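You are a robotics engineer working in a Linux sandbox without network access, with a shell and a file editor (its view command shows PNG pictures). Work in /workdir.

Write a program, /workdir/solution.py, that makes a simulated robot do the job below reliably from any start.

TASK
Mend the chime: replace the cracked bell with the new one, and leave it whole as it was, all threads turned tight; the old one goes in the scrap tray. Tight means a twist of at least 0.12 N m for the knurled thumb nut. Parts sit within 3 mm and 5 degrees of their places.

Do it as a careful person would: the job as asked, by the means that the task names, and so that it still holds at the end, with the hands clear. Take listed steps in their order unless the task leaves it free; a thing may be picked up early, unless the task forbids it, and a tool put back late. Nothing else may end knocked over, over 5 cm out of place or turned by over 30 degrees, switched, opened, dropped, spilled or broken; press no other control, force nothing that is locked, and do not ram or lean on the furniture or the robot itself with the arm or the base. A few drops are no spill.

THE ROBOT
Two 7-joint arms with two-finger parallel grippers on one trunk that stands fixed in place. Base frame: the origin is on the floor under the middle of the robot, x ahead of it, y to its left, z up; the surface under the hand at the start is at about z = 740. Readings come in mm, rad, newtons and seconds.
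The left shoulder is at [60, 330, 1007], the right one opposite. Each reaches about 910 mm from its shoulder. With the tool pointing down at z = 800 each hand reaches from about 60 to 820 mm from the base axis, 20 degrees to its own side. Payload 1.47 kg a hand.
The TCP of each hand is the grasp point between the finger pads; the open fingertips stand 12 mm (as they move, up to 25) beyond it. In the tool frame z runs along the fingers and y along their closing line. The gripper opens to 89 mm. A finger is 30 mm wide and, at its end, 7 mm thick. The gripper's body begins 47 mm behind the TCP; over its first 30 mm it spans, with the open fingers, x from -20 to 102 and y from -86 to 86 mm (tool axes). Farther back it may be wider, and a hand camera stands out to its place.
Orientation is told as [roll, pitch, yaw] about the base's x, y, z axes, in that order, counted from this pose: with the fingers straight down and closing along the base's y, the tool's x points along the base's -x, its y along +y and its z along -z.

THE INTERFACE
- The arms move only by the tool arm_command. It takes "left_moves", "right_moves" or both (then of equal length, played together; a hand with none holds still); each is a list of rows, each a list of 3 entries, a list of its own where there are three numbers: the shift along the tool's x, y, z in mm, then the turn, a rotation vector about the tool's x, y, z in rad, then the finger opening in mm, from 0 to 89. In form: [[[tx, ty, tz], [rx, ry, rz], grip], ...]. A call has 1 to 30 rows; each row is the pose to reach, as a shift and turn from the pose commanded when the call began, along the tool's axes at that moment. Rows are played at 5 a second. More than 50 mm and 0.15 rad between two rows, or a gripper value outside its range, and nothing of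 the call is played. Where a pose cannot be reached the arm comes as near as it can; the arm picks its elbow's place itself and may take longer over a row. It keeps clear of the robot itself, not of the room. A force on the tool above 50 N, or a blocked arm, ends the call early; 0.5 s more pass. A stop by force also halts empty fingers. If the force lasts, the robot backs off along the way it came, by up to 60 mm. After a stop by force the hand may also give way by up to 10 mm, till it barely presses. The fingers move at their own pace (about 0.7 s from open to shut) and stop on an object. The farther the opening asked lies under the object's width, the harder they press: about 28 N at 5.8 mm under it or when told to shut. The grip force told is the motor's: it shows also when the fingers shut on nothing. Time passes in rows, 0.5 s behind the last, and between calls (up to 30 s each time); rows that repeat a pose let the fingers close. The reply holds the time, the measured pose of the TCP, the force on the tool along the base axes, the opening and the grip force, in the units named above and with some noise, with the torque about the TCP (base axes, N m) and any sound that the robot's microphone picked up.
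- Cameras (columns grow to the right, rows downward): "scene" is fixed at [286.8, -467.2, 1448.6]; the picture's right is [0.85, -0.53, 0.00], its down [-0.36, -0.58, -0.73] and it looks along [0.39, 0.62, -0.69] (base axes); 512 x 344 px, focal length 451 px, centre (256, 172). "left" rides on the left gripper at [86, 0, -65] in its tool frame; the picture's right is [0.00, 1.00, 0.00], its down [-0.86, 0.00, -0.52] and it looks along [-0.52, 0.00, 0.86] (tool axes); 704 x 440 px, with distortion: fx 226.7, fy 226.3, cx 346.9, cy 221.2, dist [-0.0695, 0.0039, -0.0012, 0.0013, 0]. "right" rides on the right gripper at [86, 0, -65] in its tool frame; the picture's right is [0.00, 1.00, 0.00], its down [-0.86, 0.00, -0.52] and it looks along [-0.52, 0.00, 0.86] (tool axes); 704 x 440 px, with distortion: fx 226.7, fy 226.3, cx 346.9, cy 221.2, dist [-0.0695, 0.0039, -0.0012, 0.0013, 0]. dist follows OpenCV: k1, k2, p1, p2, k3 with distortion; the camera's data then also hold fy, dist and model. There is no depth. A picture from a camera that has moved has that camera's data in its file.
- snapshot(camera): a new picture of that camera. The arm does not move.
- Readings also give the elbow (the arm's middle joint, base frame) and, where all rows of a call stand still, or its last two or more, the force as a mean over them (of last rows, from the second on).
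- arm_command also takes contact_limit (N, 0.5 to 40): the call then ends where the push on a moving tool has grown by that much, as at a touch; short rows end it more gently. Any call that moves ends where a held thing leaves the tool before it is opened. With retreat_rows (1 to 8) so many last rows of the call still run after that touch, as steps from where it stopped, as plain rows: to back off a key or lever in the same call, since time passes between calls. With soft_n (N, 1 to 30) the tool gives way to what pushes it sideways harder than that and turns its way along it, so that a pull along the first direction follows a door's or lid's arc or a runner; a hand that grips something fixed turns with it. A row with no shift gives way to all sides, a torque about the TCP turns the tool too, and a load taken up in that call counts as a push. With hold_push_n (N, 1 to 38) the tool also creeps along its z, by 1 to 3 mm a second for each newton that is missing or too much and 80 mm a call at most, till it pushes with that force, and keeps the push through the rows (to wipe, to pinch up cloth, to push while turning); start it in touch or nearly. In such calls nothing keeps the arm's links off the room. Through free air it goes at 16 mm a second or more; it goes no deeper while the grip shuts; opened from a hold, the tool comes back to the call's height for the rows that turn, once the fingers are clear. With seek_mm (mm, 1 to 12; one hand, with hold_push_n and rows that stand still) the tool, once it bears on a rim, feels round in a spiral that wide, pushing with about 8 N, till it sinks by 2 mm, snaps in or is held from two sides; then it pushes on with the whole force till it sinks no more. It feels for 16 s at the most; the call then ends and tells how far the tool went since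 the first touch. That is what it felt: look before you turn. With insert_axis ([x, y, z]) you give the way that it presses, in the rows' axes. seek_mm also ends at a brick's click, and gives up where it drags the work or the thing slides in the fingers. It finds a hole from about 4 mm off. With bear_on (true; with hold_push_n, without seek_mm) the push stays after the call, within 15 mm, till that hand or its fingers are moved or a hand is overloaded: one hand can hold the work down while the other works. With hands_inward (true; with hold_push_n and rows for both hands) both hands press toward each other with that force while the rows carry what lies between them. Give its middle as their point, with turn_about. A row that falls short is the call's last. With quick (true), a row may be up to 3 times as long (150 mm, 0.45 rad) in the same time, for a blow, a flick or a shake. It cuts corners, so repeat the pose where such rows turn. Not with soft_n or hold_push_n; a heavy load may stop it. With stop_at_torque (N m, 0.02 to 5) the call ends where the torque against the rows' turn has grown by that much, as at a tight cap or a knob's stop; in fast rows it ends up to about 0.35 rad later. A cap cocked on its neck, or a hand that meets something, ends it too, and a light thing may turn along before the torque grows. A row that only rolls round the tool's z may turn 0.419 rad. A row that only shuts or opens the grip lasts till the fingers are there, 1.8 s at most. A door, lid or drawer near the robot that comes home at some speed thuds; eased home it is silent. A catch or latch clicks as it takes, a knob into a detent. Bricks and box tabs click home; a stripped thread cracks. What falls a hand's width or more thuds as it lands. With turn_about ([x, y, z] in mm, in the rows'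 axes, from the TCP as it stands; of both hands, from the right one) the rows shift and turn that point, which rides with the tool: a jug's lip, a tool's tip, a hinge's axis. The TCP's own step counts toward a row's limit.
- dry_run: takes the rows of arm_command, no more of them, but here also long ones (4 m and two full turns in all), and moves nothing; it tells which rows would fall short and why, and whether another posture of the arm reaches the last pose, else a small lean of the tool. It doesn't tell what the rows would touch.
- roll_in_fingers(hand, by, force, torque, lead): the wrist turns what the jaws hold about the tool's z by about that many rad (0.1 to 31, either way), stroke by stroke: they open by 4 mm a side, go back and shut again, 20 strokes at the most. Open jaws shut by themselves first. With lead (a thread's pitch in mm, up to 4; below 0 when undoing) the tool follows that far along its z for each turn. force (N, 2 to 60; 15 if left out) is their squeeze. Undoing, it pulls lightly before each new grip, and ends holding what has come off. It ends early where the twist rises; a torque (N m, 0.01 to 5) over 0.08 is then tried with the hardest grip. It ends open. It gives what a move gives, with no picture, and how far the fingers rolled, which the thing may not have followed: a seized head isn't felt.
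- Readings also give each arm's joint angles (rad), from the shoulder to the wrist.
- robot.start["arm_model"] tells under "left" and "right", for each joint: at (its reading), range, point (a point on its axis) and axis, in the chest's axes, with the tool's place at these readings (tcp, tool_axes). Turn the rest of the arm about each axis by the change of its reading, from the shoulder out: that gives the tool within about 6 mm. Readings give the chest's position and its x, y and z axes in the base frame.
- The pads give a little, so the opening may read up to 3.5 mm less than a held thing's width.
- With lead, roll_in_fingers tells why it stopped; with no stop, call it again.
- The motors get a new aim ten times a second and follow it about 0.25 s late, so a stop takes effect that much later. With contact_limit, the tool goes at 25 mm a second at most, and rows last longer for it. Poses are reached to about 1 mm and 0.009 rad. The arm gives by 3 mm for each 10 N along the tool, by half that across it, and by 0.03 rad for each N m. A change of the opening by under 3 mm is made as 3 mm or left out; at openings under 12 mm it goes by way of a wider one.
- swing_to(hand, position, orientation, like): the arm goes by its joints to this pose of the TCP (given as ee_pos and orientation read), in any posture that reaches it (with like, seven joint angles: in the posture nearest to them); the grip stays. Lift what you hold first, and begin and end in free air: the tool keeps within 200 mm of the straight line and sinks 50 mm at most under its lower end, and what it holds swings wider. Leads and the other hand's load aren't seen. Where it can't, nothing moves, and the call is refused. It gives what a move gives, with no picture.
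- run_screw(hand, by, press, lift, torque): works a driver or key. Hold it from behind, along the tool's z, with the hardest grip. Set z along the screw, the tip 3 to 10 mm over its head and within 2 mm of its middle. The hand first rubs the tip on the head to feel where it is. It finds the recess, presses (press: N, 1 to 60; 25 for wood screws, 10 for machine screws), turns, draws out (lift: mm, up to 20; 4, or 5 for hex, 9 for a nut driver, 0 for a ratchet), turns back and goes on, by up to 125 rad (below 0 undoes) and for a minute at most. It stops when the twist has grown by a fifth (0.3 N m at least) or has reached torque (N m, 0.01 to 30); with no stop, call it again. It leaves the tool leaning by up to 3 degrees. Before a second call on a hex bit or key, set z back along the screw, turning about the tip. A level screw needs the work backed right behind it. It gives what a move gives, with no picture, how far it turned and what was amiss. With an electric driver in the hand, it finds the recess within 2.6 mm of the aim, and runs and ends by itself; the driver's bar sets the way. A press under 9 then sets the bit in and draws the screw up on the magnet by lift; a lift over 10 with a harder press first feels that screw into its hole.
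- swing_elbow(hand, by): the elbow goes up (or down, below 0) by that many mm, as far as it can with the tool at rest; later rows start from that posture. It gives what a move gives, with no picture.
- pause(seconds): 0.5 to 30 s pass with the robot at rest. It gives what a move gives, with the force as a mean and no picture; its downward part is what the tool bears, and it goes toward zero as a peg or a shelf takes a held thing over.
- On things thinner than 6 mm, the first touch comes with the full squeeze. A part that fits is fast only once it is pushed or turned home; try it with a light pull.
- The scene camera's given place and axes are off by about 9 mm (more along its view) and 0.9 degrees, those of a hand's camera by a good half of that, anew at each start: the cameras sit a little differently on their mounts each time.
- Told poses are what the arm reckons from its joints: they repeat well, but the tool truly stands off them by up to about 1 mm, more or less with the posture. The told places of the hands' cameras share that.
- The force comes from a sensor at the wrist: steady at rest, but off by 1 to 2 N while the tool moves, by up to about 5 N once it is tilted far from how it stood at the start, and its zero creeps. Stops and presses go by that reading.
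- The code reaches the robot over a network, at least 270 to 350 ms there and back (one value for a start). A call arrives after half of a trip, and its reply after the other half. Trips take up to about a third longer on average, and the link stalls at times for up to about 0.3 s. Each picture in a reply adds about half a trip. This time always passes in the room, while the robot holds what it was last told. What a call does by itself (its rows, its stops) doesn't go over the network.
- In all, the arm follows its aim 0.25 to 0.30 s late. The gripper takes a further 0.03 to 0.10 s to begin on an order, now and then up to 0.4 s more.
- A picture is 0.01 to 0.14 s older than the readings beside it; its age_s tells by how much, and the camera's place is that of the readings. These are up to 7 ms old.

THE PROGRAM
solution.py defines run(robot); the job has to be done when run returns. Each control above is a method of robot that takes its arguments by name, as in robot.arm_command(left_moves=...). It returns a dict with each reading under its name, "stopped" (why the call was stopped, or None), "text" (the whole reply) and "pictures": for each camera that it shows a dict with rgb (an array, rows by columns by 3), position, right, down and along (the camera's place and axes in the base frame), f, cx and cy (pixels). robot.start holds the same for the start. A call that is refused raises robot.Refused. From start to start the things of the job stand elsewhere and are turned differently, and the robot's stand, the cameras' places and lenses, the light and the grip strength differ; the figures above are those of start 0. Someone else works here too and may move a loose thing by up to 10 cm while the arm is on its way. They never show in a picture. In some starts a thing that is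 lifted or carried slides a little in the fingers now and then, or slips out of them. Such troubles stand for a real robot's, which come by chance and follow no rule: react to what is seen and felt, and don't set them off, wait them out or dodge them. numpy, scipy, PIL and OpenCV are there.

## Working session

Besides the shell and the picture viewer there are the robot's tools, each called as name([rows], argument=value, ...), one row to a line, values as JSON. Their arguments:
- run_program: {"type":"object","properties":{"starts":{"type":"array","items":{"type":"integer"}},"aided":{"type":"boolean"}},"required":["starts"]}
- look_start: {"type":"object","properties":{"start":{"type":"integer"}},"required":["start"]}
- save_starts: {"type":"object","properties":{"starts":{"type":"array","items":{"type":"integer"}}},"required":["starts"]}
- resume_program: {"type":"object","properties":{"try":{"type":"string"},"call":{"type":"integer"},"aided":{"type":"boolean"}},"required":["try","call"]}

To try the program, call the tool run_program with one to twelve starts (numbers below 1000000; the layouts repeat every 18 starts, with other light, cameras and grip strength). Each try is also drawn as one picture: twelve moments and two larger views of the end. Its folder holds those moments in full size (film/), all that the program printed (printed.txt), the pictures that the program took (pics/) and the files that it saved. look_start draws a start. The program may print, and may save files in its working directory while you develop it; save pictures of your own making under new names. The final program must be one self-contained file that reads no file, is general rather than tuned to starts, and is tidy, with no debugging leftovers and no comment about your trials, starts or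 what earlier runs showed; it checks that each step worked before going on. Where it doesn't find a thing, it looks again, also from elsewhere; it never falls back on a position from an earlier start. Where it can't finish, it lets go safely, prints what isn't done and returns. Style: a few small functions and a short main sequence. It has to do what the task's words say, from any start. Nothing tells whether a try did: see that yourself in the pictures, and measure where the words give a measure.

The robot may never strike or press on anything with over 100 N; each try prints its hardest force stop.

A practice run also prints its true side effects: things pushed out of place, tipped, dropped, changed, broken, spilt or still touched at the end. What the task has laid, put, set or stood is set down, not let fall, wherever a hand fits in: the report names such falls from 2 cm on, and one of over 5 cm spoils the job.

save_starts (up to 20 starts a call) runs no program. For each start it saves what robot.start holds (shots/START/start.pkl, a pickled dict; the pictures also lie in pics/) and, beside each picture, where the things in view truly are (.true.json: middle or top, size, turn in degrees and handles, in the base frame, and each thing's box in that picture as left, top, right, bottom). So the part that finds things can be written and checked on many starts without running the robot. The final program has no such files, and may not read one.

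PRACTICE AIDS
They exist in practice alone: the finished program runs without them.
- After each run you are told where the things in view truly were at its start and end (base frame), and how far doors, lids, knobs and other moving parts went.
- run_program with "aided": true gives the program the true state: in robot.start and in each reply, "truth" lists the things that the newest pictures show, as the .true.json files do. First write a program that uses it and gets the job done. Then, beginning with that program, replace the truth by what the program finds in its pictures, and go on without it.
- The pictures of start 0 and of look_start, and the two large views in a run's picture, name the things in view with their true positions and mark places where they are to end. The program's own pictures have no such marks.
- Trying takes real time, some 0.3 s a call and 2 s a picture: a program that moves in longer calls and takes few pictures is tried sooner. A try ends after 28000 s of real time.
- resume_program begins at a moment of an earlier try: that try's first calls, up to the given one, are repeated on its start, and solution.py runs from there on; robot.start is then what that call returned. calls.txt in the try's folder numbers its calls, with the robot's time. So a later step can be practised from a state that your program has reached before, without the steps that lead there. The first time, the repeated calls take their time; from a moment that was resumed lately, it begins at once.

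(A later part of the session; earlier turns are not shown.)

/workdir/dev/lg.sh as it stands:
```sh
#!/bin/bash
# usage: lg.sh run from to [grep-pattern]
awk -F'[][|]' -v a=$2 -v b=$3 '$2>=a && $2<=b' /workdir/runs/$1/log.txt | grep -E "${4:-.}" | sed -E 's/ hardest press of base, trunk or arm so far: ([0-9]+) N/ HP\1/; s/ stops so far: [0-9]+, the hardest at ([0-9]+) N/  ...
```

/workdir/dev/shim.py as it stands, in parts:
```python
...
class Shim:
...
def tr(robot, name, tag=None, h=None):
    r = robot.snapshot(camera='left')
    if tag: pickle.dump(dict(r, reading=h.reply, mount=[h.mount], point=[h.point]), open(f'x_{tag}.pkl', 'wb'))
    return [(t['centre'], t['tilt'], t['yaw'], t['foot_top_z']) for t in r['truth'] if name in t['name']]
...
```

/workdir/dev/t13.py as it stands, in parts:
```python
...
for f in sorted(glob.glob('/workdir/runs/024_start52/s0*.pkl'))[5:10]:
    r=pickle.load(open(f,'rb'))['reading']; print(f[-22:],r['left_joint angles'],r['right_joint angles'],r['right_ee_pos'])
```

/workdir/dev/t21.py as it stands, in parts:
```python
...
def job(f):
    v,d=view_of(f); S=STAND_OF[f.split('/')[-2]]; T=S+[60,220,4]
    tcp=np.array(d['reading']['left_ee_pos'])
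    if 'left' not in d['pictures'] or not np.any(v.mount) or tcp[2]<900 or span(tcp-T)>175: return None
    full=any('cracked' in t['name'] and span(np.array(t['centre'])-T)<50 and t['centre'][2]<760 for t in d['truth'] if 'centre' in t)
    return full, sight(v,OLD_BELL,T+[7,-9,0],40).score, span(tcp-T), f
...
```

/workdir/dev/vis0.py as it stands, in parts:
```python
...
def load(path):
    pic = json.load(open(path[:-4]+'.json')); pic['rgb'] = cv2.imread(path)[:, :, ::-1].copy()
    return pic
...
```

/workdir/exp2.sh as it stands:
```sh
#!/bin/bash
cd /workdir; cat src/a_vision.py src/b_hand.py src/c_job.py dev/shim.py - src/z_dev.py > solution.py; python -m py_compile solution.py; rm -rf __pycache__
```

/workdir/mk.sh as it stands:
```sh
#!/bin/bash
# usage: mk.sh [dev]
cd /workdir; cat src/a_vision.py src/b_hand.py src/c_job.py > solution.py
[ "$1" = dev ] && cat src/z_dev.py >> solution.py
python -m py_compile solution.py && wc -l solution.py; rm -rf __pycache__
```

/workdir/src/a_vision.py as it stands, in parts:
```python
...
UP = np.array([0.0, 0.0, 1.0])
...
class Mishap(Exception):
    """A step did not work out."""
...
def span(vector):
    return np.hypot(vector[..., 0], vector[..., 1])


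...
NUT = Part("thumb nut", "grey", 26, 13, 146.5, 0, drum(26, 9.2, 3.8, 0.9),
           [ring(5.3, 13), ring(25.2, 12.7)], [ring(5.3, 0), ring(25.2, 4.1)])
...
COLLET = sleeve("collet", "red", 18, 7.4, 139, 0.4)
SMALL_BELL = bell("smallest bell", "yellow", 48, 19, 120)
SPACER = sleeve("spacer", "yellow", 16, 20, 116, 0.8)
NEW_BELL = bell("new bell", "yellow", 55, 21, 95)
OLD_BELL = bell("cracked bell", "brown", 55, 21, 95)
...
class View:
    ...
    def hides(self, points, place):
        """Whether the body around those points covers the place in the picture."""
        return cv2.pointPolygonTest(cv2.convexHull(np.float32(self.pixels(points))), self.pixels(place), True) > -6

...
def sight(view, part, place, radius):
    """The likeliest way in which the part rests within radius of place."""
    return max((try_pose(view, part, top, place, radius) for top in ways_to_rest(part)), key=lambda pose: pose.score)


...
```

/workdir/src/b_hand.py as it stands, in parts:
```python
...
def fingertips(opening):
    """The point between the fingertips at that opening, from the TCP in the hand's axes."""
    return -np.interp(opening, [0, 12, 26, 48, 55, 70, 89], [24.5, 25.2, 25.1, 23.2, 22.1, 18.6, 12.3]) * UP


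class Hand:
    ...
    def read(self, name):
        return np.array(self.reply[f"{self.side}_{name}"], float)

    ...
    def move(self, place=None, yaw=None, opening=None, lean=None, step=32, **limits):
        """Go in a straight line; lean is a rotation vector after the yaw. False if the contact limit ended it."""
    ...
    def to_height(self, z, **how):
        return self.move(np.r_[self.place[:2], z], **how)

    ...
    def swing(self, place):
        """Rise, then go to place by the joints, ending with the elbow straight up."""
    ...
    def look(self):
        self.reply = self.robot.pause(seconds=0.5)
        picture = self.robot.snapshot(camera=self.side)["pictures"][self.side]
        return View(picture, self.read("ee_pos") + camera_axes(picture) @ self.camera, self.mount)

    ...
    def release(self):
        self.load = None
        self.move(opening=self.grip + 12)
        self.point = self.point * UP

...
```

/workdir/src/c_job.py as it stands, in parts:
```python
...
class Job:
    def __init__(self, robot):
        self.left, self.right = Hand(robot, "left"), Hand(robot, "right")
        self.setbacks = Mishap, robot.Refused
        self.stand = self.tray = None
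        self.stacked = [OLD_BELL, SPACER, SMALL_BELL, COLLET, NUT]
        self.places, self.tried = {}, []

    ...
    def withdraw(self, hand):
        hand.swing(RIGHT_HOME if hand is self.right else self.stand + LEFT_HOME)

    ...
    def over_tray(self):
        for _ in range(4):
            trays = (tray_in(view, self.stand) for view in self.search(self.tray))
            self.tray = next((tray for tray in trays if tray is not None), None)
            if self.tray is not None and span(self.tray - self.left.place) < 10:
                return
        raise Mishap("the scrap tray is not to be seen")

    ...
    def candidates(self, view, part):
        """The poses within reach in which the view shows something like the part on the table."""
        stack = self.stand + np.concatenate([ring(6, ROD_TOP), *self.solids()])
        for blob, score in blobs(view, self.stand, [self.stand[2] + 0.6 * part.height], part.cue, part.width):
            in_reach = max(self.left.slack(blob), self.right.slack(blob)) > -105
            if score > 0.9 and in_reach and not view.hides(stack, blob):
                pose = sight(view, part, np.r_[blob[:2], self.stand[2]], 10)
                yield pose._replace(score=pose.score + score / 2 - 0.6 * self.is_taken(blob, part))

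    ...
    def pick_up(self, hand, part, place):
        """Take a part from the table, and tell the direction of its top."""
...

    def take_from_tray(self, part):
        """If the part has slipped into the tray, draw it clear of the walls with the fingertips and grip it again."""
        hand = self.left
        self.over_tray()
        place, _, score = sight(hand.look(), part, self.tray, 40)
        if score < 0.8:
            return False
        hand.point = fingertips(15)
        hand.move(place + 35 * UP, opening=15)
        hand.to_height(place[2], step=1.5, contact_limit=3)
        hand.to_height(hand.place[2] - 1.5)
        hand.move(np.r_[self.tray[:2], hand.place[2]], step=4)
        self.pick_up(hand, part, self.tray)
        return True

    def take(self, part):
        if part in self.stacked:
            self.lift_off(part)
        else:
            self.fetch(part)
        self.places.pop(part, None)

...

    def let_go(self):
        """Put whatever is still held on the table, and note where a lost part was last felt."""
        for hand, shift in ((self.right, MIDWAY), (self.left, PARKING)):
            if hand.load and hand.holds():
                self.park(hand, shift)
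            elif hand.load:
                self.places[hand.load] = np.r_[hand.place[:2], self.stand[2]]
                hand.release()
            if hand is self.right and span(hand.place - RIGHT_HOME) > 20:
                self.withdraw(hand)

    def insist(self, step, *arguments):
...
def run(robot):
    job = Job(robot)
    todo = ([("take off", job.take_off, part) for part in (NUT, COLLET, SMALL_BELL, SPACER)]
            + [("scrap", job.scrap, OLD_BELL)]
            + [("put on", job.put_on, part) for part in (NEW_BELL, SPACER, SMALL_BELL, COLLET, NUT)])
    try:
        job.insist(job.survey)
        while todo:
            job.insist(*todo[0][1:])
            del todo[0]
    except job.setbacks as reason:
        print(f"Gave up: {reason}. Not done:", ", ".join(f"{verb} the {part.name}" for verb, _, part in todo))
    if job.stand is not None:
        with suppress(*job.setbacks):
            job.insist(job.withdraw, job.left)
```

```bash
cd /workdir && W=150 dev/lg.sh 036_start52 34 175 | grep -E "sight|take_from_tray \[|MISHAP|pic" | sed -E 's/new bell.*knurled t[^ ]* [^ ]* [^ ]* //' | cut -c1-150 | head -70; grep -o "pic [0-9]* .*" runs/036_start52/log.txt | sed -E 's/new bell.*(cracked)/\1/' | sed -n 9,45p | awk '{printf "%s %s %s %s %s; ", $2,$(NF-3),$(NF-2),$(NF-1),$NF}'
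```

```text
[36|655] pic 9 tr new bell[566, -20, 751]t180 boxwood s[602, 257, 750]t0 smallest [607, 164, 749]t0 red fibre[649, 281, 744]t0 knurled t[651, 220, 746
[40|660] pic 10 scrap>take_from_tray>over_tray>search>look new bell[566, -20, 751]t180 boxwood s[602, 257, 750]t0 smallest [607, 164, 749]t0 red fibre
[42|662] pic 11 scrap>take_from_tray>look new bell[566, -20, 751]t180 boxwood s[602, 257, 750]t0 smallest [607, 164, 749]t0 red fibre[649, 281, 744]t0
[42|662] sight scrap>take_from_tray cracked bell [758.04 329.32 743.46] [0. 0. 1.] 0.79
[45|666] pic 12 fetch>locate>search>look new bell[566, -20, 751]t180 boxwood s[602, 257, 750]t0 smallest [607, 164, 749]t0 red fibre[649, 281, 744]t0 
[48|671] pic 13 fetch>locate>search>look new bell[566, -20, 751]t180 boxwood s[602, 257, 750]t0 smallest [607, 164, 749]t0 red fibre[649, 281, 744]t0 
[51|678] pic 14 fetch>locate>search>look new bell[566, -20, 751]t180 boxwood s[602, 257, 750]t0 smallest [607, 164, 749]t0 red fibre[649, 281, 744]t0 
[51|678] sight fetch>locate>candidates cracked bell [758.23 332.51 739.46] [0. 0. 1.] 1.02
[54|684] pic 15 fetch>locate>search>look new bell[566, -20, 751]t180 boxwood s[602, 257, 750]t0 smallest [607, 164, 749]t0 red fibre[649, 281, 744]t0 
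[54|684] sight fetch>locate>candidates cracked bell [756.98 331.07 739.46] [0. 0. 1.] 0.89
[57|689] pic 16 fetch>locate>search>look new bell[566, -20, 751]t180 boxwood s[602, 257, 750]t0 smallest [607, 164, 749]t0 red fibre[649, 281, 744]t0 
[58|695] mv l fetch>pick_up>descend>hover [735.5 202.4 981.9] [0. 0.04 2.83] F [0. -0.1 0.2] w 71.2 gf 0.0 el 277
[59|700] mv l fetch>pick_up>descend>hover [754.7 315.3 941.2] [-0.01 -0. 0.76] F [0.2 0. -0.1] w 71.2 gf 0.1 el 333
[60|702] mv l fetch>pick_up>descend>hover [757.6 332. 934.6] [-0.01 -0.01 0.45] F [0.3 -0.1 0.2] w 71.2 gf 0.0 el 341
[62|703] pic 17 fetch>pick_up>descend>grasp_yaw>look new bell[566, -20, 751]t180 boxwood s[602, 257, 750]t0 smallest [607, 164, 749]t0 red fibre[649, 
[63|706] mv l fetch>pick_up>descend>hover [757.9 332.2 934.6] [-0.02 -0. 1.45] F [0.3 -0.3 0.4] w 71.2 gf 0.1 el 335
[64|711] mv l fetch>pick_up>descend>lower_to [757.6 332.2 851.2] [-0. 0. 1.45] F [0.1 -0.2 0.1] w 71.2 gf 0.0 el 332
[66|712] pic 18 fetch>pick_up>descend>look new bell[566, -20, 751]t180 boxwood s[602, 257, 750]t0 smallest [607, 164, 749]t0 red fibre[649, 281, 744]t
[66|712] sight fetch>pick_up>descend cracked bell [758.87 331.31 739.46] [0. 0. 1.] 0.68
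[67|716] mv l fetch>pick_up>descend>lower_to [758.1 331.4 796.5] [-0. 0. 1.45] F [0.1 -0.2 0.2] w 71.2 gf 0.1 el 332
[69|718] pic 19 fetch>pick_up>descend>look new bell[566, -20, 751]t180 boxwood s[602, 257, 750]t0 smallest [607, 164, 749]t0 red fibre[649, 281, 744]t
[69|718] sight fetch>pick_up>descend cracked bell [759.08 331.62 739.46] [0. 0. 1.] 0.62
[70|721] mv l fetch>pick_up>lower_to [758.9 331.4 762.7] [-0. 0. 1.45] F [0. 0. 0.2] w 71.2 gf 0.1 el 332
[72|722] pic 20 fetch>pick_up>look new bell[566, -20, 751]t180 boxwood s[602, 257, 750]t0 smallest [607, 164, 749]t0 red fibre[649, 281, 744]t0 knurle
[72|722] fit fetch>pick_up>try_pose [761.33 336.86 739.46] d [0.25 0.45 0. ] tilt 0.0 m 0.53 c 0.31
[73|724] mv l fetch>pick_up>settle [760.4 336.5 762.8] [-0. 0. 1.45] F [-0.1 -0.2 0.2] w 71.2 gf 0.1 el 334
[74|725] mv l fetch>pick_up>settle [761.1 337.4 762.7] [-0. 0. 1.45] F [-0.5 -0.3 0.3] w 71.2 gf 0.6 el 335
[75|726] mv l fetch>pick_up>settle [761.4 336.8 762.8] [0. 0. 1.45] F [-0.8 0.3 0.2] w 71.2 gf 0.4 el 334
[76|728] mv l fetch>pick_up>shut_on [762.3 336.8 765.2] [-0. -0. 1.45] F [-0.3 1.1 3.6] w 56.4 gf 24.6 el 334
[78|730] pic 21 fetch>note_hold>look new bell[566, -20, 751]t180 boxwood s[602, 257, 750]t0 smallest [607, 164, 749]t0 red fibre[649, 281, 744]t0 knur
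[79|732] MISHAP scrap>over_tray>search>hover>to_height>move row3: the held thing left the tool
[83|739] pic 22 let_go>park>look new bell[566, -20, 751]t180 boxwood s[602, 257, 750]t0 smallest [607, 164, 749]t0 red fibre[649, 281, 744]t0 knurled 
[90|754] pic 23 let_go>park>set_down>look new bell[566, -20, 751]t180 boxwood s[602, 257, 750]t0 smallest [607, 164, 749]t0 red fibre[649, 281, 744]t0
[90|754] sight let_go>park>set_down cracked bell [626.41 390.33 739.46] [0. 0. 1.] 0.60
[94|760] pic 24 scrap>take_from_tray>over_tray>search>look new bell[566, -20, 751]t180 boxwood s[602, 257, 750]t0 smallest [607, 164, 749]t0 red fibre
[97|765] pic 25 scrap>take_from_tray>over_tray>search>look new bell[566, -20, 751]t180 boxwood s[602, 257, 750]t0 smallest [607, 164, 749]t0 red fibre
[100|770] pic 26 scrap>take_from_tray>over_tray>search>look new bell[566, -20, 751]t180 boxwood s[602, 257, 750]t0 smallest [607, 164, 749]t0 red fibr
[102|772] pic 27 scrap>take_from_tray>look new bell[566, -20, 751]t180 boxwood s[602, 257, 750]t0 smallest [607, 164, 749]t0 red fibre[649, 281, 744]t
[102|772] sight scrap>take_from_tray cracked bell [624.3 389.46 743.46] [0. 0. 1.] 0.85
[103|775] mv l scrap>take_from_tray [624. 388.9 803.2] [0. 0. 0.5] F [0.1 0.1 0.1] w 14.8 gf 0.0 el 362
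[104|778] mv l scrap>take_from_tray [624.2 388.8 789.9] [0. 0. 0.5] F [0. 0. 0.5] w 14.8 gf 0.0 el 363 row12: touch
[105|779] mv l scrap>take_from_tray [624.4 388.8 789.9] [0. 0. 0.5] F [0.2 0. 2.2] w 14.8 gf 0.0 el 363
[106|782] mv l scrap>take_from_tray [620. 356.8 789.9] [0. -0. 0.5] F [-0.2 1.3 5.4] w 14.8 gf 0.7 el 353
[107|785] mv l scrap>take_from_tray>pick_up>descend>hover [620.2 356.3 934.9] [0. 0. 0.5] F [0.2 -0.1 0.1] w 14.8 gf 0.0 el 348
[108|786] mv l scrap>take_from_tray>pick_up>descend>hover [620.2 356.4 934.6] [0. 0. 0.5] F [0.2 -0.1 0. ] w 70.9 gf 0.1 el 348
[110|788] pic 28 scrap>take_from_tray>pick_up>descend>grasp_yaw>look new bell[566, -20, 751]t180 boxwood s[602, 257, 750]t0 smallest [607, 164, 749]t0
[111|790] mv l scrap>take_from_tray>pick_up>descend>hover [620.2 356.4 934.6] [0. 0. 0.5] F [0.2 -0.1 0.1] w 70.9 gf 0.1 el 348
[112|794] mv l scrap>take_from_tray>pick_up>descend>lower_to [620.5 356.5 855. ] [0. 0. 0.5] F [0. 0. 0.1] w 70.9 gf 0.1 el 352
[114|795] pic 29 scrap>take_from_tray>pick_up>descend>look new bell[566, -20, 751]t180 boxwood s[602, 257, 750]t0 smallest [607, 164, 749]t0 red fibre
[114|795] sight scrap>take_from_tray>pick_up>descend cracked bell [622.96 366.17 743.46] [0. 0. 1.] 0.44
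[115|799] mv l scrap>take_from_tray>pick_up>descend>lower_to [622.7 366.1 800.1] [0. 0. 0.5] F [0.3 -0.2 0.1] w 70.9 gf 0.1 el 358
[117|801] pic 30 scrap>take_from_tray>pick_up>descend>look new bell[566, -20, 751]t180 boxwood s[602, 257, 750]t0 smallest [607, 164, 749]t0 red fibre
[117|801] sight scrap>take_from_tray>pick_up>descend cracked bell [621.82 368.61 743.46] [0. 0. 1.] 0.93
[118|804] mv l scrap>take_from_tray>pick_up>lower_to [621.4 367.8 773.8] [0. 0. 0.5] F [0.3 0. 0.9] w 70.9 gf 0.6 el 361 row7: touch
[118|804] MISHAP scrap>take_from_tray>pick_up>lower_to the hand met something at the cracked bell
[122|809] pic 31 scrap>take_from_tray>over_tray>search>look new bell[566, -20, 751]t180 boxwood s[602, 257, 750]t0 smallest [607, 164, 749]t0 red fibr
[124|811] pic 32 scrap>take_from_tray>look new bell[566, -20, 751]t180 boxwood s[602, 257, 750]t0 smallest [607, 164, 749]t0 red fibre[649, 281, 744]t
[124|811] sight scrap>take_from_tray cracked bell [621.46 368.38 743.46] [0. 0. 1.] 0.94
[125|813] mv l scrap>take_from_tray [622.2 368.1 804.1] [0. 0. 0.49] F [0.1 -0.1 -0.1] w 14.8 gf 0.0 el 362
[126|816] mv l scrap>take_from_tray [621.8 368.6 789.8] [0. 0. 0.49] F [0. 0. 0.4] w 14.8 gf 0.0 el 363 row12: touch
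[127|818] mv l scrap>take_from_tray [622. 368.6 789.8] [0. 0. 0.49] F [0. 0. 2.2] w 14.8 gf 0.1 el 363
[128|820] mv l scrap>take_from_tray [620.3 357.5 789.9] [0. -0. 0.49] F [0.3 1.8 4.7] w 15.2 gf 0.5 el 359
[129|822] mv l scrap>take_from_tray>pick_up>descend>hover [619.9 356.2 935. ] [0. 0. 0.49] F [0.2 -0.1 0.1] w 14.8 gf 0.1 el 352
[130|823] mv l scrap>take_from_tray>pick_up>descend>hover [619.9 356.2 934.5] [0. 0. 0.5] F [0.2 0.2 0.1] w 70.9 gf 0.1 el 352
[132|825] pic 33 scrap>take_from_tray>pick_up>descend>grasp_yaw>look new bell[566, -20, 751]t180 boxwood s[602, 257, 750]t0 smallest [607, 164, 749]t0
[133|826] mv l scrap>take_from_tray>pick_up>descend>hover [619.9 356.2 934.6] [0. 0. 0.5] F [0.2 0.1 0.1] w 70.9 gf 0.0 el 352
[134|831] mv l scrap>take_from_tray>pick_up>descend>lower_to [619.8 356.3 855.8] [0. 0. 0.5] F [0.2 0. 0. ] w 70.9 gf 0.1 el 357
[136|832] pic 34 scrap>take_from_tray>pick_up>descend>look new bell[566, -20, 751]t180 boxwood s[602, 257, 750]t0 smallest [607, 164, 749]t0 red fibre
[136|832] sight scrap>take_from_tray>pick_up>descend cracked bell [620.72 361.97 743.46] [0. 0. 1.] 0.87
[137|836] mv l scrap>take_from_tray>pick_up>descend>lower_to [620.9 361.9 801. ] [0. 0. 0.5] F [0.2 0.1 0.1] w 70.9 gf 0.1 el 362
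9 cracked b[759, 330, 755]t0; 10 cracked b[759, 330, 755]t0; 11 cracked b[759, 330, 755]t0; 12 cracked b[759, 330, 755]t0; 13 cracked b[759, 330, 755]t0; 14 cracked b[759, 330, 755]t0; 15 cracked b[759, 330, 755]t0; 16 cracked b[759, 330, 755]t0; 17 cracked b[759, 330, 755]t0; 18 cracked b[759, 330, 755]t0; 19 cracked b[759, 330, 755]t0; 20 cracked b[760, 330, 755]t0; 21 cracked b[764, 331, 755]t0; 22 knurled t[651, 220, 746]t0; 23 cracked b[625, 390, 755]t0; 24 cracked b[625, 390, 755]t0; 25 cracked b[625, 390, 755]t0; 26 cracked b[625, 390, 755]t0; 27 cracked b[625, 390, 755]t0; 28 cracked b[623, 369, 755]t0; 29 cracked b[623, 369, 755]t0; 30 cracked b[623, 369, 755]t0; 31 cracked b[623, 369, 755]t0; 32 cracked b[623, 369, 755]t0; 33 cracked b[622, 362, 755]t0; 34 cracked b[622, 362, 755]t0; 35 cracked b[622, 362, 755]t0; 36 cracked b[622, 362, 755]t0; 37 cracked b[622, 362, 755]t0; 38 cracked b[622, 360, 755]t0; 39 cracked b[622, 360, 755]t0; 40 cracked b[622, 360, 755]t0; 41 cracked b[622, 360, 755]t0; 42 cracked b[621, 356, 755]t0; 43 cracked b[621, 356, 755]t0; 44 cracked b[621, 356, 755]t0; 45 cracked b[621, 356, 755]t0; 
```

```bash
cd /workdir && python - <<'E'
p='src/c_job.py'; s=open(p).read()
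old=s[s.index("    def take_from_tray(self, part):"):s.index("    def take(self, part):")]
new='''    def take_from_tray(self, part):
        """If the part has slipped into the tray, draw it clear of the walls with the fingertips and grip it again."""
        hand = self.left
        hand.point = fingertips(24)
        for _ in range(5):
            self.over_tray()
            place, _, score = sight(hand.look(), part, self.tray, 40)
            if score < 0.6:
                return False
            if span(place - self.tray) < 6:
                self.pick_up(hand, part, place)
                return True
            hand.move(place + 35 * UP, opening=24)
            hand.to_height(place[2], step=1.5, contact_limit=3)
            hand.to_height(hand.place[2] - 1.5)
            hand.move(hand.place + 1.3 * (self.tray - place), step=4)
        raise Mishap(f"the {part.name} does not come away from the tray's wall")

'''
s=s.replace(old,new)
s=s.replace('''            if score > 0.9 and in_reach and not view.hides(stack, blob):
''','''            in_tray = self.tray is not None and span(blob - self.tray) < 60
            if score > 0.9 and in_reach and not in_tray and not view.hides(stack, blob):
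''')
open(p,'w').write(s)
E
cat > dev/e_drop.py <<'E'
def run(robot):
    robot = Shim(robot); job = Job(robot); h = job.left; T = 739.46; job.stand = S = np.array([719.11, 89.57, T]); job.stacked = []
    h.mount = np.array([-1.85, 0.93, -2.45, 0.01 / 57, 0.57 / 57, 0.03 / 57]); job.tray = np.array([780, 310, T + 4])
    job.places = {k: np.array([*v, T]) for k, v in {NEW_BELL: (566, -20), SPACER: (602, 257), SMALL_BELL: (607, 164), NUT: (651, 220), COLLET: (649, 281)}.items()}
    job.withdraw(job.right)
    def lift(off):
        job.take_from_tray(OLD_BELL); h.to_height(T + 90, step=10); h.move(job.tray + off + 90 * UP, step=10); h.release(); h.move()
    try:
        for off in ([-28, 20, 0], [20, -14, 0]):
            job.insist(lift, off)
            print('dropped', tr(robot, 'cracked'))
            job.insist(job.scrap, OLD_BELL)
            print('after', tr(robot, 'cracked'))
    except Mishap as e:
        print('failed', e)
    job.withdraw(h)
E
./exp2.sh < dev/e_drop.py
```

```text
(no output)
```

resume_program(try="016_start52", call=232, aided=true)

```text
start 52: the program ran to its end; ended at 849 s after 161 calls; force stops 0; side effects: none; picture: runs/037_start52/film.png
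truly, at the start (base frame, mm): largest bell middle [720.0, 90.0, 773.0], turned -90.0 degrees; second largest bell middle [720.0, 90.0, 797.0], turned -90.0 degrees; middle bell middle [720.0, 90.0, 821.0], turned -90.0 degrees; new bell middle [621.0, -126.0, 751.0], turned 3.0 degrees; smallest bell middle [720.0, 90.0, 869.0], turned -90.0 degrees; red fibre collet middle [720.0, 90.0, 883.0], turned -90.0 degrees; knurled thumb nut middle [720.0, 90.0, 893.0], turned -90.0 degrees; cracked bell middle [720.0, 90.0, 845.0], turned -90.0 degrees; scrap top [780.0, 310.0, 744.0], turned -90.0 degrees
truly, at the end (base frame, mm): largest bell middle [720.0, 90.0, 773.0], turned -90.0 degrees; second largest bell middle [720.0, 90.0, 797.0], turned -90.0 degrees; middle bell middle [720.0, 90.0, 821.0], turned -90.0 degrees; boxwood spacer middle [720.0, 90.0, 843.0], turned -90.0 degrees; new bell middle [566.0, -20.0, 751.0], turned -48.0 degrees; boxwood spacer middle [602.0, 257.0, 750.0], turned -78.0 degrees; smallest bell middle [607.0, 164.0, 749.0], turned -89.0 degrees; red fibre collet middle [649.0, 281.0, 744.0], turned -85.0 degrees; knurled thumb nut middle [651.0, 220.0, 746.0], turned -44.0 degrees; cracked bell middle [783.0, 312.0, 755.0], turned -79.0 degrees; scrap top [780.0, 310.0, 744.0], turned -90.0 degrees; warning wheel middle [593.0, -368.0, 777.0], turned -90.0 degrees; great wheel middle [655.0, -403.0, 777.0], turned -90.0 degrees; front plate with pillars middle [720.0, -560.0, 782.0], turned -90.0 degrees; scrap tray middle [780.0, 310.0, 752.0], turned -90.0 degrees; pin wheel middle [655.0, -333.0, 777.0], turned -90.0 degrees
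dropped [([756.0, 332.0, 755.0], 0, -72.0, [744.0, 765.0])]
after [([783.0, 312.0, 755.0], 0, -72.0, [744.0, 765.0])]
dropped [([805.0, 297.0, 755.0], 0, -76.0, [744.0, 765.0])]
after [([783.0, 312.0, 755.0], 0, -79.0, [744.0, 765.0])]
```

```bash
cd /workdir && ./mk.sh dev && awk 'length>120{print FILENAME": "FNR}' src/[abc]*.py
```

```text
898 solution.py
```

run_program(starts=[67,70,55,72,73,74,75,76], aided=true)

```text
start 67: the program ran to its end; ended at 961 s after 382 calls; force stops 0; side effects: none; picture: runs/038_start67/film.png
truly, at the start (base frame, mm): largest bell middle [620.0, 40.0, 773.0], turned -90.0 degrees; second largest bell middle [620.0, 40.0, 797.0], turned -90.0 degrees; middle bell middle [620.0, 40.0, 821.0], turned -90.0 degrees; new bell middle [650.0, -83.0, 751.0], turned 65.0 degrees; smallest bell middle [620.0, 40.0, 869.0], turned -90.0 degrees; red fibre collet middle [620.0, 40.0, 883.0], turned -90.0 degrees; knurled thumb nut middle [620.0, 40.0, 893.0], turned -90.0 degrees; cracked bell middle [620.0, 40.0, 845.0], turned -90.0 degrees; scrap top [680.0, 260.0, 744.0], turned -90.0 degrees; fly arbor middle [493.0, -348.0, 777.0], turned -90.0 degrees
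truly, at the end (base frame, mm): largest bell middle [620.0, 40.0, 773.0], turned -90.0 degrees; second largest bell middle [620.0, 40.0, 797.0], turned -90.0 degrees; middle bell middle [620.0, 40.0, 821.0], turned -90.0 degrees; new bell middle [620.0, 40.0, 845.0], turned -66.0 degrees; smallest bell middle [620.0, 40.0, 869.0], turned -90.0 degrees; red fibre collet middle [620.0, 40.0, 882.0], turned -90.0 degrees; knurled thumb nut middle [620.0, 40.0, 893.0], turned 24.0 degrees; cracked bell middle [683.0, 261.0, 755.0], turned -69.0 degrees; scrap top [680.0, 260.0, 744.0], turned -90.0 degrees; great wheel middle [555.0, -453.0, 777.0], turned -90.0 degrees; warning wheel middle [493.0, -418.0, 777.0], turned -90.0 degrees; pin wheel middle [555.0, -383.0, 777.0], turned -90.0 degrees; front plate with pillars middle [620.0, -610.0, 782.0], turned -90.0 degrees; fly arbor middle [493.0, -348.0, 777.0], turned -90.0 degrees; strike train block middle [525.0, -405.0, 748.0], turned -90.0 degrees; back plate middle [700.0, -395.0, 764.0], turned -90.0 degrees

start 70: the program ran to its end; ended at 1236 s after 391 calls; force stops 0; side effects: none; picture: runs/038_start70/film.png
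truly, at the start (base frame, mm): largest bell middle [720.0, 90.0, 773.0], turned -90.0 degrees; second largest bell middle [720.0, 90.0, 797.0], turned -90.0 degrees; middle bell middle [720.0, 90.0, 821.0], turned -90.0 degrees; new bell middle [621.0, -126.0, 751.0], turned 3.0 degrees; smallest bell middle [720.0, 90.0, 869.0], turned -90.0 degrees; knurled thumb nut middle [720.0, 90.0, 893.0], turned -90.0 degrees; cracked bell middle [720.0, 90.0, 845.0], turned -90.0 degrees; scrap top [780.0, 310.0, 744.0], turned -90.0 degrees
truly, at the end (base frame, mm): largest bell middle [719.0, 90.0, 773.0], turned -89.0 degrees; second largest bell middle [719.0, 90.0, 797.0], turned -89.0 degrees; middle bell middle [719.0, 90.0, 821.0], turned -90.0 degrees; new bell middle [720.0, 91.0, 845.0], turned 26.0 degrees; smallest bell middle [720.0, 91.0, 869.0], turned -89.0 degrees; red fibre collet middle [719.0, 91.0, 882.0], turned -90.0 degrees; knurled thumb nut middle [719.0, 91.0, 893.0], turned 149.0 degrees; cracked bell middle [782.0, 313.0, 755.0], turned -71.0 degrees; scrap top [780.0, 310.0, 744.0], turned -90.0 degrees; warning wheel middle [593.0, -368.0, 777.0], turned -90.0 degrees; great wheel middle [655.0, -403.0, 777.0], turned -90.0 degrees; front plate with pillars middle [720.0, -560.0, 782.0], turned -90.0 degrees; pin wheel middle [655.0, -333.0, 777.0], turned -90.0 degrees; scrap tray middle [780.0, 310.0, 752.0], turned -90.0 degrees; fly arbor middle [593.0, -298.0, 777.0], turned -90.0 degrees; strike train block middle [625.0, -355.0, 748.0], turned -90.0 degrees

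start 55: the program ran to its end; ended at 1091 s after 432 calls; force stops 0; side effects: none; picture: runs/038_start55/film.png
truly, at the start (base frame, mm): largest bell middle [670.0, -10.0, 773.0], turned -90.0 degrees; second largest bell middle [670.0, -10.0, 797.0], turned -90.0 degrees; middle bell middle [670.0, -10.0, 821.0], turned -90.0 degrees; new bell middle [637.0, -152.0, 751.0], turned 98.0 degrees; smallest bell middle [670.0, -10.0, 869.0], turned -90.0 degrees; red fibre collet middle [670.0, -10.0, 883.0], turned -90.0 degrees; knurled thumb nut middle [670.0, -10.0, 893.0], turned -90.0 degrees; cracked bell middle [670.0, -10.0, 845.0], turned -90.0 degrees; scrap top [730.0, 210.0, 744.0], turned -90.0 degrees; fly arbor middle [543.0, -398.0, 777.0], turned -90.0 degrees
truly, at the end (base frame, mm): largest bell middle [670.0, -10.0, 773.0], turned -90.0 degrees; second largest bell middle [670.0, -10.0, 797.0], turned -90.0 degrees; middle bell middle [670.0, -10.0, 821.0], turned -90.0 degrees; new bell middle [670.0, -10.0, 845.0], turned -4.0 degrees; smallest bell middle [670.0, -10.0, 869.0], turned -66.0 degrees; red fibre collet middle [670.0, -10.0, 882.0], turned -90.0 degrees; knurled thumb nut middle [670.0, -10.0, 893.0], turned 37.0 degrees; cracked bell middle [731.0, 212.0, 755.0], turned -70.0 degrees; scrap top [730.0, 210.0, 744.0], turned -90.0 degrees; warning wheel middle [543.0, -468.0, 777.0], turned -90.0 degrees; great wheel middle [605.0, -503.0, 777.0], turned -90.0 degrees; pin wheel middle [605.0, -433.0, 777.0], turned -90.0 degrees; fly arbor middle [543.0, -398.0, 777.0], turned -90.0 degrees; strike train block middle [575.0, -455.0, 748.0], turned -90.0 degrees; front plate with pillars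 middle [670.0, -660.0, 782.0], turned -90.0 degrees; scrap tray middle [730.0, 210.0, 752.0], turned -90.0 degrees
[168|481] mishap: stopped in row 8 (right hand): the held thing left the tool; the commanded pose is now the measured one
[304|724] mishap: stopped in row 8 (left hand): the held thing left the tool; the commanded pose is now the measured one

start 72: the program ran to its end; ended at 948 s after 365 calls; force stops 0; side effects: none; picture: runs/038_start72/film.png
truly, at the start (base frame, mm): largest bell middle [620.0, 40.0, 773.0], turned -90.0 degrees; second largest bell middle [620.0, 40.0, 797.0], turned -90.0 degrees; middle bell middle [620.0, 40.0, 821.0], turned -90.0 degrees; new bell middle [571.0, -157.0, 751.0], turned -23.0 degrees; smallest bell middle [620.0, 40.0, 869.0], turned -90.0 degrees; red fibre collet middle [620.0, 40.0, 883.0], turned -90.0 degrees; knurled thumb nut middle [620.0, 40.0, 893.0], turned -90.0 degrees; cracked bell middle [620.0, 40.0, 845.0], turned -90.0 degrees; scrap top [680.0, 260.0, 744.0], turned -90.0 degrees; bell stand middle [620.0, 40.0, 820.0], turned -90.0 degrees; scrap tray middle [680.0, 260.0, 752.0], turned -90.0 degrees; fly arbor middle [493.0, -348.0, 777.0], turned -90.0 degrees
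truly, at the end (base frame, mm): largest bell middle [620.0, 40.0, 773.0], turned -90.0 degrees; second largest bell middle [620.0, 40.0, 797.0], turned -90.0 degrees; middle bell middle [620.0, 40.0, 821.0], turned -90.0 degrees; new bell middle [620.0, 40.0, 845.0], turned -7.0 degrees; smallest bell middle [620.0, 40.0, 869.0], turned -90.0 degrees; red fibre collet middle [620.0, 40.0, 882.0], turned -89.0 degrees; knurled thumb nut middle [620.0, 40.0, 893.0], turned 28.0 degrees; cracked bell middle [683.0, 262.0, 755.0], turned -69.0 degrees; scrap top [680.0, 260.0, 744.0], turned -90.0 degrees; great wheel middle [555.0, -453.0, 777.0], turned -90.0 degrees; warning wheel middle [493.0, -418.0, 777.0], turned -90.0 degrees; pin wheel middle [555.0, -383.0, 777.0], turned -90.0 degrees; front plate with pillars middle [620.0, -610.0, 782.0], turned -90.0 degrees; fly arbor middle [493.0, -348.0, 777.0], turned -90.0 degrees; strike train block middle [525.0, -405.0, 748.0], turned -90.0 degrees; scrap tray middle [680.0, 260.0, 752.0], turned -90.0 degrees
[267|632] mishap: the collet has slid in the fingers

start 73: the program ran to its end; ended at 990 s after 384 calls; force stops 0; side effects: none; picture: runs/038_start73/film.png
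truly, at the start (base frame, mm): largest bell middle [670.0, -10.0, 773.0], turned -90.0 degrees; second largest bell middle [670.0, -10.0, 797.0], turned -90.0 degrees; middle bell middle [670.0, -10.0, 821.0], turned -90.0 degrees; new bell middle [637.0, -152.0, 751.0], turned 98.0 degrees; smallest bell middle [670.0, -10.0, 869.0], turned -90.0 degrees; red fibre collet middle [670.0, -10.0, 883.0], turned -90.0 degrees; knurled thumb nut middle [670.0, -10.0, 893.0], turned -90.0 degrees; cracked bell middle [670.0, -10.0, 845.0], turned -90.0 degrees; scrap top [730.0, 210.0, 744.0], turned -90.0 degrees; fly arbor middle [543.0, -398.0, 777.0], turned -90.0 degrees
truly, at the end (base frame, mm): largest bell middle [670.0, -10.0, 773.0], turned -90.0 degrees; second largest bell middle [670.0, -10.0, 797.0], turned -90.0 degrees; middle bell middle [670.0, -10.0, 821.0], turned -90.0 degrees; new bell middle [670.0, -10.0, 845.0], turned 117.0 degrees; smallest bell middle [670.0, -10.0, 869.0], turned -87.0 degrees; red fibre collet middle [670.0, -10.0, 882.0], turned -89.0 degrees; knurled thumb nut middle [670.0, -10.0, 893.0], turned 36.0 degrees; cracked bell middle [733.0, 212.0, 755.0], turned -71.0 degrees; scrap top [730.0, 210.0, 744.0], turned -90.0 degrees; warning wheel middle [543.0, -468.0, 777.0], turned -90.0 degrees; great wheel middle [605.0, -503.0, 777.0], turned -90.0 degrees; pin wheel middle [605.0, -433.0, 777.0], turned -90.0 degrees; fly arbor middle [543.0, -398.0, 777.0], turned -90.0 degrees; strike train block middle [575.0, -455.0, 748.0], turned -90.0 degrees; front plate with pillars middle [670.0, -660.0, 782.0], turned -90.0 degrees; scrap tray middle [730.0, 210.0, 752.0], turned -90.0 degrees

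start 74: the program ran to its end; ended at 895 s after 340 calls; force stops 0; side effects: none; picture: runs/038_start74/film.png
truly, at the start (base frame, mm): largest bell middle [620.0, 40.0, 773.0], turned -90.0 degrees; second largest bell middle [620.0, 40.0, 797.0], turned -90.0 degrees; middle bell middle [620.0, 40.0, 821.0], turned -90.0 degrees; new bell middle [494.0, 21.0, 751.0], turned 68.0 degrees; smallest bell middle [620.0, 40.0, 869.0], turned -90.0 degrees; red fibre collet middle [620.0, 40.0, 883.0], turned -90.0 degrees; knurled thumb nut middle [620.0, 40.0, 893.0], turned -90.0 degrees; cracked bell middle [620.0, 40.0, 845.0], turned -90.0 degrees; scrap top [680.0, 260.0, 744.0], turned -90.0 degrees; fly arbor middle [493.0, -348.0, 777.0], turned -90.0 degrees; warning wheel middle [493.0, -418.0, 777.0], turned -90.0 degrees; bell stand middle [620.0, 40.0, 820.0], turned -90.0 degrees; pin wheel middle [555.0, -383.0, 777.0], turned -90.0 degrees
truly, at the end (base frame, mm): largest bell middle [620.0, 40.0, 773.0], turned -90.0 degrees; second largest bell middle [620.0, 40.0, 797.0], turned -90.0 degrees; middle bell middle [620.0, 40.0, 821.0], turned -90.0 degrees; new bell middle [620.0, 40.0, 845.0], turned 75.0 degrees; smallest bell middle [620.0, 40.0, 869.0], turned -90.0 degrees; red fibre collet middle [620.0, 40.0, 882.0], turned -90.0 degrees; knurled thumb nut middle [620.0, 40.0, 893.0], turned 25.0 degrees; cracked bell middle [683.0, 262.0, 755.0], turned -69.0 degrees; scrap top [680.0, 260.0, 744.0], turned -90.0 degrees; great wheel middle [555.0, -453.0, 777.0], turned -90.0 degrees; warning wheel middle [493.0, -418.0, 777.0], turned -90.0 degrees; pin wheel middle [555.0, -383.0, 777.0], turned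 -90.0 degrees; front plate with pillars middle [620.0, -610.0, 782.0], turned -90.0 degrees; fly arbor middle [493.0, -348.0, 777.0], turned -90.0 degrees; strike train block middle [525.0, -405.0, 748.0], turned -90.0 degrees; scrap tray middle [680.0, 260.0, 752.0], turned -90.0 degrees

start 75: the program ran to its end; ended at 918 s after 340 calls; force stops 0; side effects: none; picture: runs/038_start75/film.png
truly, at the start (base frame, mm): largest bell middle [670.0, -10.0, 773.0], turned -90.0 degrees; second largest bell middle [670.0, -10.0, 797.0], turned -90.0 degrees; middle bell middle [670.0, -10.0, 821.0], turned -90.0 degrees; new bell middle [584.0, -142.0, 751.0], turned -175.0 degrees; smallest bell middle [670.0, -10.0, 869.0], turned -90.0 degrees; knurled thumb nut middle [670.0, -10.0, 893.0], turned -90.0 degrees; cracked bell middle [670.0, -10.0, 845.0], turned -90.0 degrees; scrap top [730.0, 210.0, 744.0], turned -90.0 degrees; fly arbor middle [543.0, -398.0, 777.0], turned -90.0 degrees
truly, at the end (base frame, mm): largest bell middle [670.0, -10.0, 773.0], turned -90.0 degrees; second largest bell middle [670.0, -10.0, 797.0], turned -90.0 degrees; middle bell middle [670.0, -10.0, 821.0], turned -90.0 degrees; new bell middle [670.0, -10.0, 845.0], turned -168.0 degrees; smallest bell middle [670.0, -10.0, 869.0], turned -86.0 degrees; red fibre collet middle [670.0, -10.0, 882.0], turned -90.0 degrees; knurled thumb nut middle [670.0, -10.0, 893.0], turned 37.0 degrees; cracked bell middle [733.0, 210.0, 755.0], turned -67.0 degrees; scrap top [730.0, 210.0, 744.0], turned -90.0 degrees; warning wheel middle [543.0, -468.0, 777.0], turned -90.0 degrees; great wheel middle [605.0, -503.0, 777.0], turned -90.0 degrees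; pin wheel middle [605.0, -433.0, 777.0], turned -90.0 degrees; fly arbor middle [543.0, -398.0, 777.0], turned -90.0 degrees; strike train block middle [575.0, -455.0, 748.0], turned -90.0 degrees; front plate with pillars middle [670.0, -660.0, 782.0], turned -90.0 degrees; scrap tray middle [730.0, 210.0, 752.0], turned -90.0 degrees

start 76: the program ran to its end; ended at 901 s after 338 calls; force stops 0; side effects: none; picture: runs/038_start76/film.png
truly, at the start (base frame, mm): largest bell middle [620.0, 40.0, 773.0], turned -90.0 degrees; second largest bell middle [620.0, 40.0, 797.0], turned -90.0 degrees; middle bell middle [620.0, 40.0, 821.0], turned -90.0 degrees; new bell middle [466.0, -32.0, 751.0], turned 38.0 degrees; smallest bell middle [620.0, 40.0, 869.0], turned -90.0 degrees; red fibre collet middle [620.0, 40.0, 883.0], turned -90.0 degrees; knurled thumb nut middle [620.0, 40.0, 893.0], turned -90.0 degrees; cracked bell middle [620.0, 40.0, 845.0], turned -90.0 degrees; scrap top [680.0, 260.0, 744.0], turned -90.0 degrees; fly arbor middle [493.0, -348.0, 777.0], turned -90.0 degrees; warning wheel middle [493.0, -418.0, 777.0], turned -90.0 degrees; bell stand middle [620.0, 40.0, 820.0], turned -90.0 degrees
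truly, at the end (base frame, mm): largest bell middle [620.0, 40.0, 773.0], turned -90.0 degrees; second largest bell middle [620.0, 40.0, 797.0], turned -90.0 degrees; middle bell middle [620.0, 40.0, 821.0], turned -90.0 degrees; new bell middle [620.0, 40.0, 845.0], turned 52.0 degrees; smallest bell middle [620.0, 40.0, 869.0], turned -90.0 degrees; red fibre collet middle [620.0, 40.0, 882.0], turned -89.0 degrees; knurled thumb nut middle [620.0, 40.0, 893.0], turned 29.0 degrees; cracked bell middle [682.0, 261.0, 755.0], turned -68.0 degrees; scrap top [680.0, 260.0, 744.0], turned -90.0 degrees; great wheel middle [555.0, -453.0, 777.0], turned -90.0 degrees; warning wheel middle [493.0, -418.0, 777.0], turned -90.0 degrees; pin wheel middle [555.0, -383.0, 777.0], turned -90.0 degrees; front plate with pillars middle [620.0, -610.0, 782.0], turned -90.0 degrees; fly arbor middle [493.0, -348.0, 777.0], turned -90.0 degrees; strike train block middle [525.0, -405.0, 748.0], turned -90.0 degrees; scrap tray middle [680.0, 260.0, 752.0], turned -90.0 degrees
```

View /workdir/runs/038_start55/film.png

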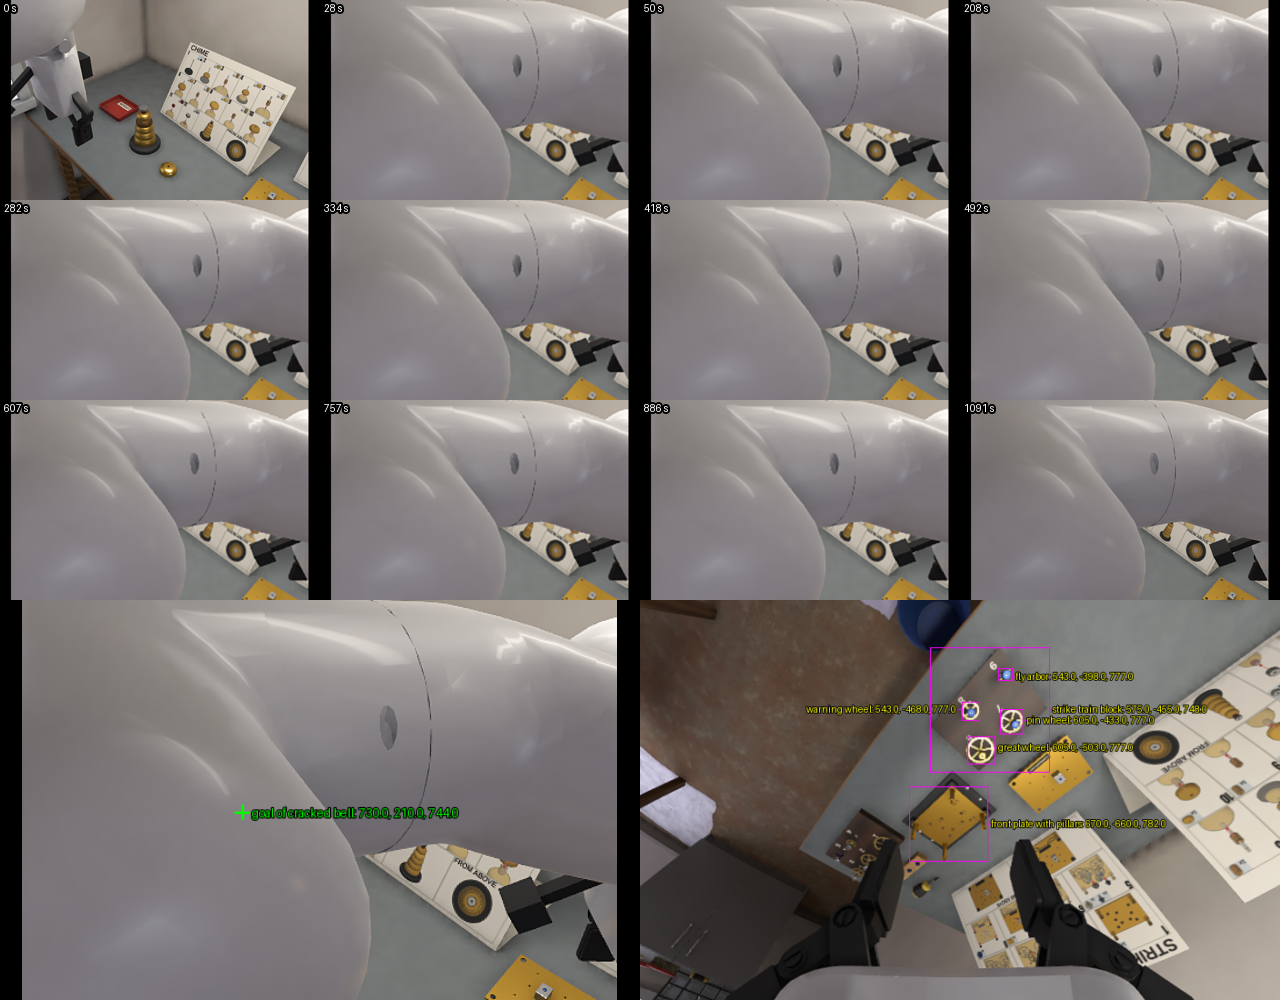

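```bash
cd /workdir && for r in 67 70 55 72 73; do grep -E "tighten>roll" runs/038_start$r/log.txt | sed -E 's/.* el -?[0-9]+//' | cut -c1-220 | tail -1; done; grep -h "hardest" runs/038_start*/log.txt | grep -oE "so far: [0-9]+ N" | sort | uniq -c; cat runs/038_start70/printed.txt | tail -3
```

```text
 fingers rolled: 3.613 strokes: 4 stopped: the twist at the wrist rose to the torque asked for
 fingers rolled: 6.336 strokes: 5 stopped: the twist at the wrist rose to the torque asked for
 fingers rolled: 6.72 strokes: 5 stopped: the twist at the wrist rose to the torque asked for
 fingers rolled: 3.63 strokes: 4 stopped: the twist at the wrist rose to the torque asked for
 fingers rolled: 6.754 strokes: 5 stopped: the twist at the wrist rose to the torque asked for
```

```bash
cd /workdir && python - <<'E'
import pickle,glob
for f in sorted(glob.glob('shots/*/start.pkl'))[:20]:
    s=pickle.load(open(f,'rb')); print(f.split('/')[1], [round(v) for v in s['right_ee_pos']], [round(v) for v in s['left_ee_pos']], end=' | ')
p='src/c_job.py'; s=open(p).read()
s=s.replace('''        self.setbacks = Mishap, robot.Refused
''','''        self.setbacks, self.right_rest = (Mishap, robot.Refused), self.right.place
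''')
s=s.replace('''    def let_go(self):
''','''    def stand_clear(self):
        self.withdraw(self.left)
        self.right.swing(self.right_rest)

    def let_go(self):
''')
s=s.replace("job.insist(job.withdraw, job.left)","job.insist(job.stand_clear)")
open(p,'w').write(s)
E
./mk.sh dev
```

```text
0 [449, -114, 1054] [334, 204, 1158] | 1 [362, -151, 1083] [430, 172, 1108] | 10 [356, -162, 1137] [414, 205, 1079] | 11 [444, -132, 1060] [381, 263, 1129] | 12 [373, -120, 1073] [388, 254, 1117] | 13 [363, -147, 1093] [331, 209, 1157] | 14 [375, -115, 1083] [394, 242, 1112] | 15 [375, -114, 1143] [387, 254, 1077] | 16 [383, -83, 1096] [341, 194, 1125] | 17 [378, -103, 1061] [341, 193, 1157] | 2 [381, -89, 1106] [405, 224, 1096] | 3 [426, -182, 1081] [437, 153, 1124] | 4 [366, -139, 1106] [360, 153, 1127] | 5 [372, -121, 1096] [411, 212, 1066] | 6 [371, -124, 1096] [424, 187, 1055] | 7 [375, -112, 1105] [415, 206, 1058] | 8 [346, -183, 1128] [422, 190, 1118] | 9 [373, -120, 1144] [392, 246, 1085] | 902 solution.py
```

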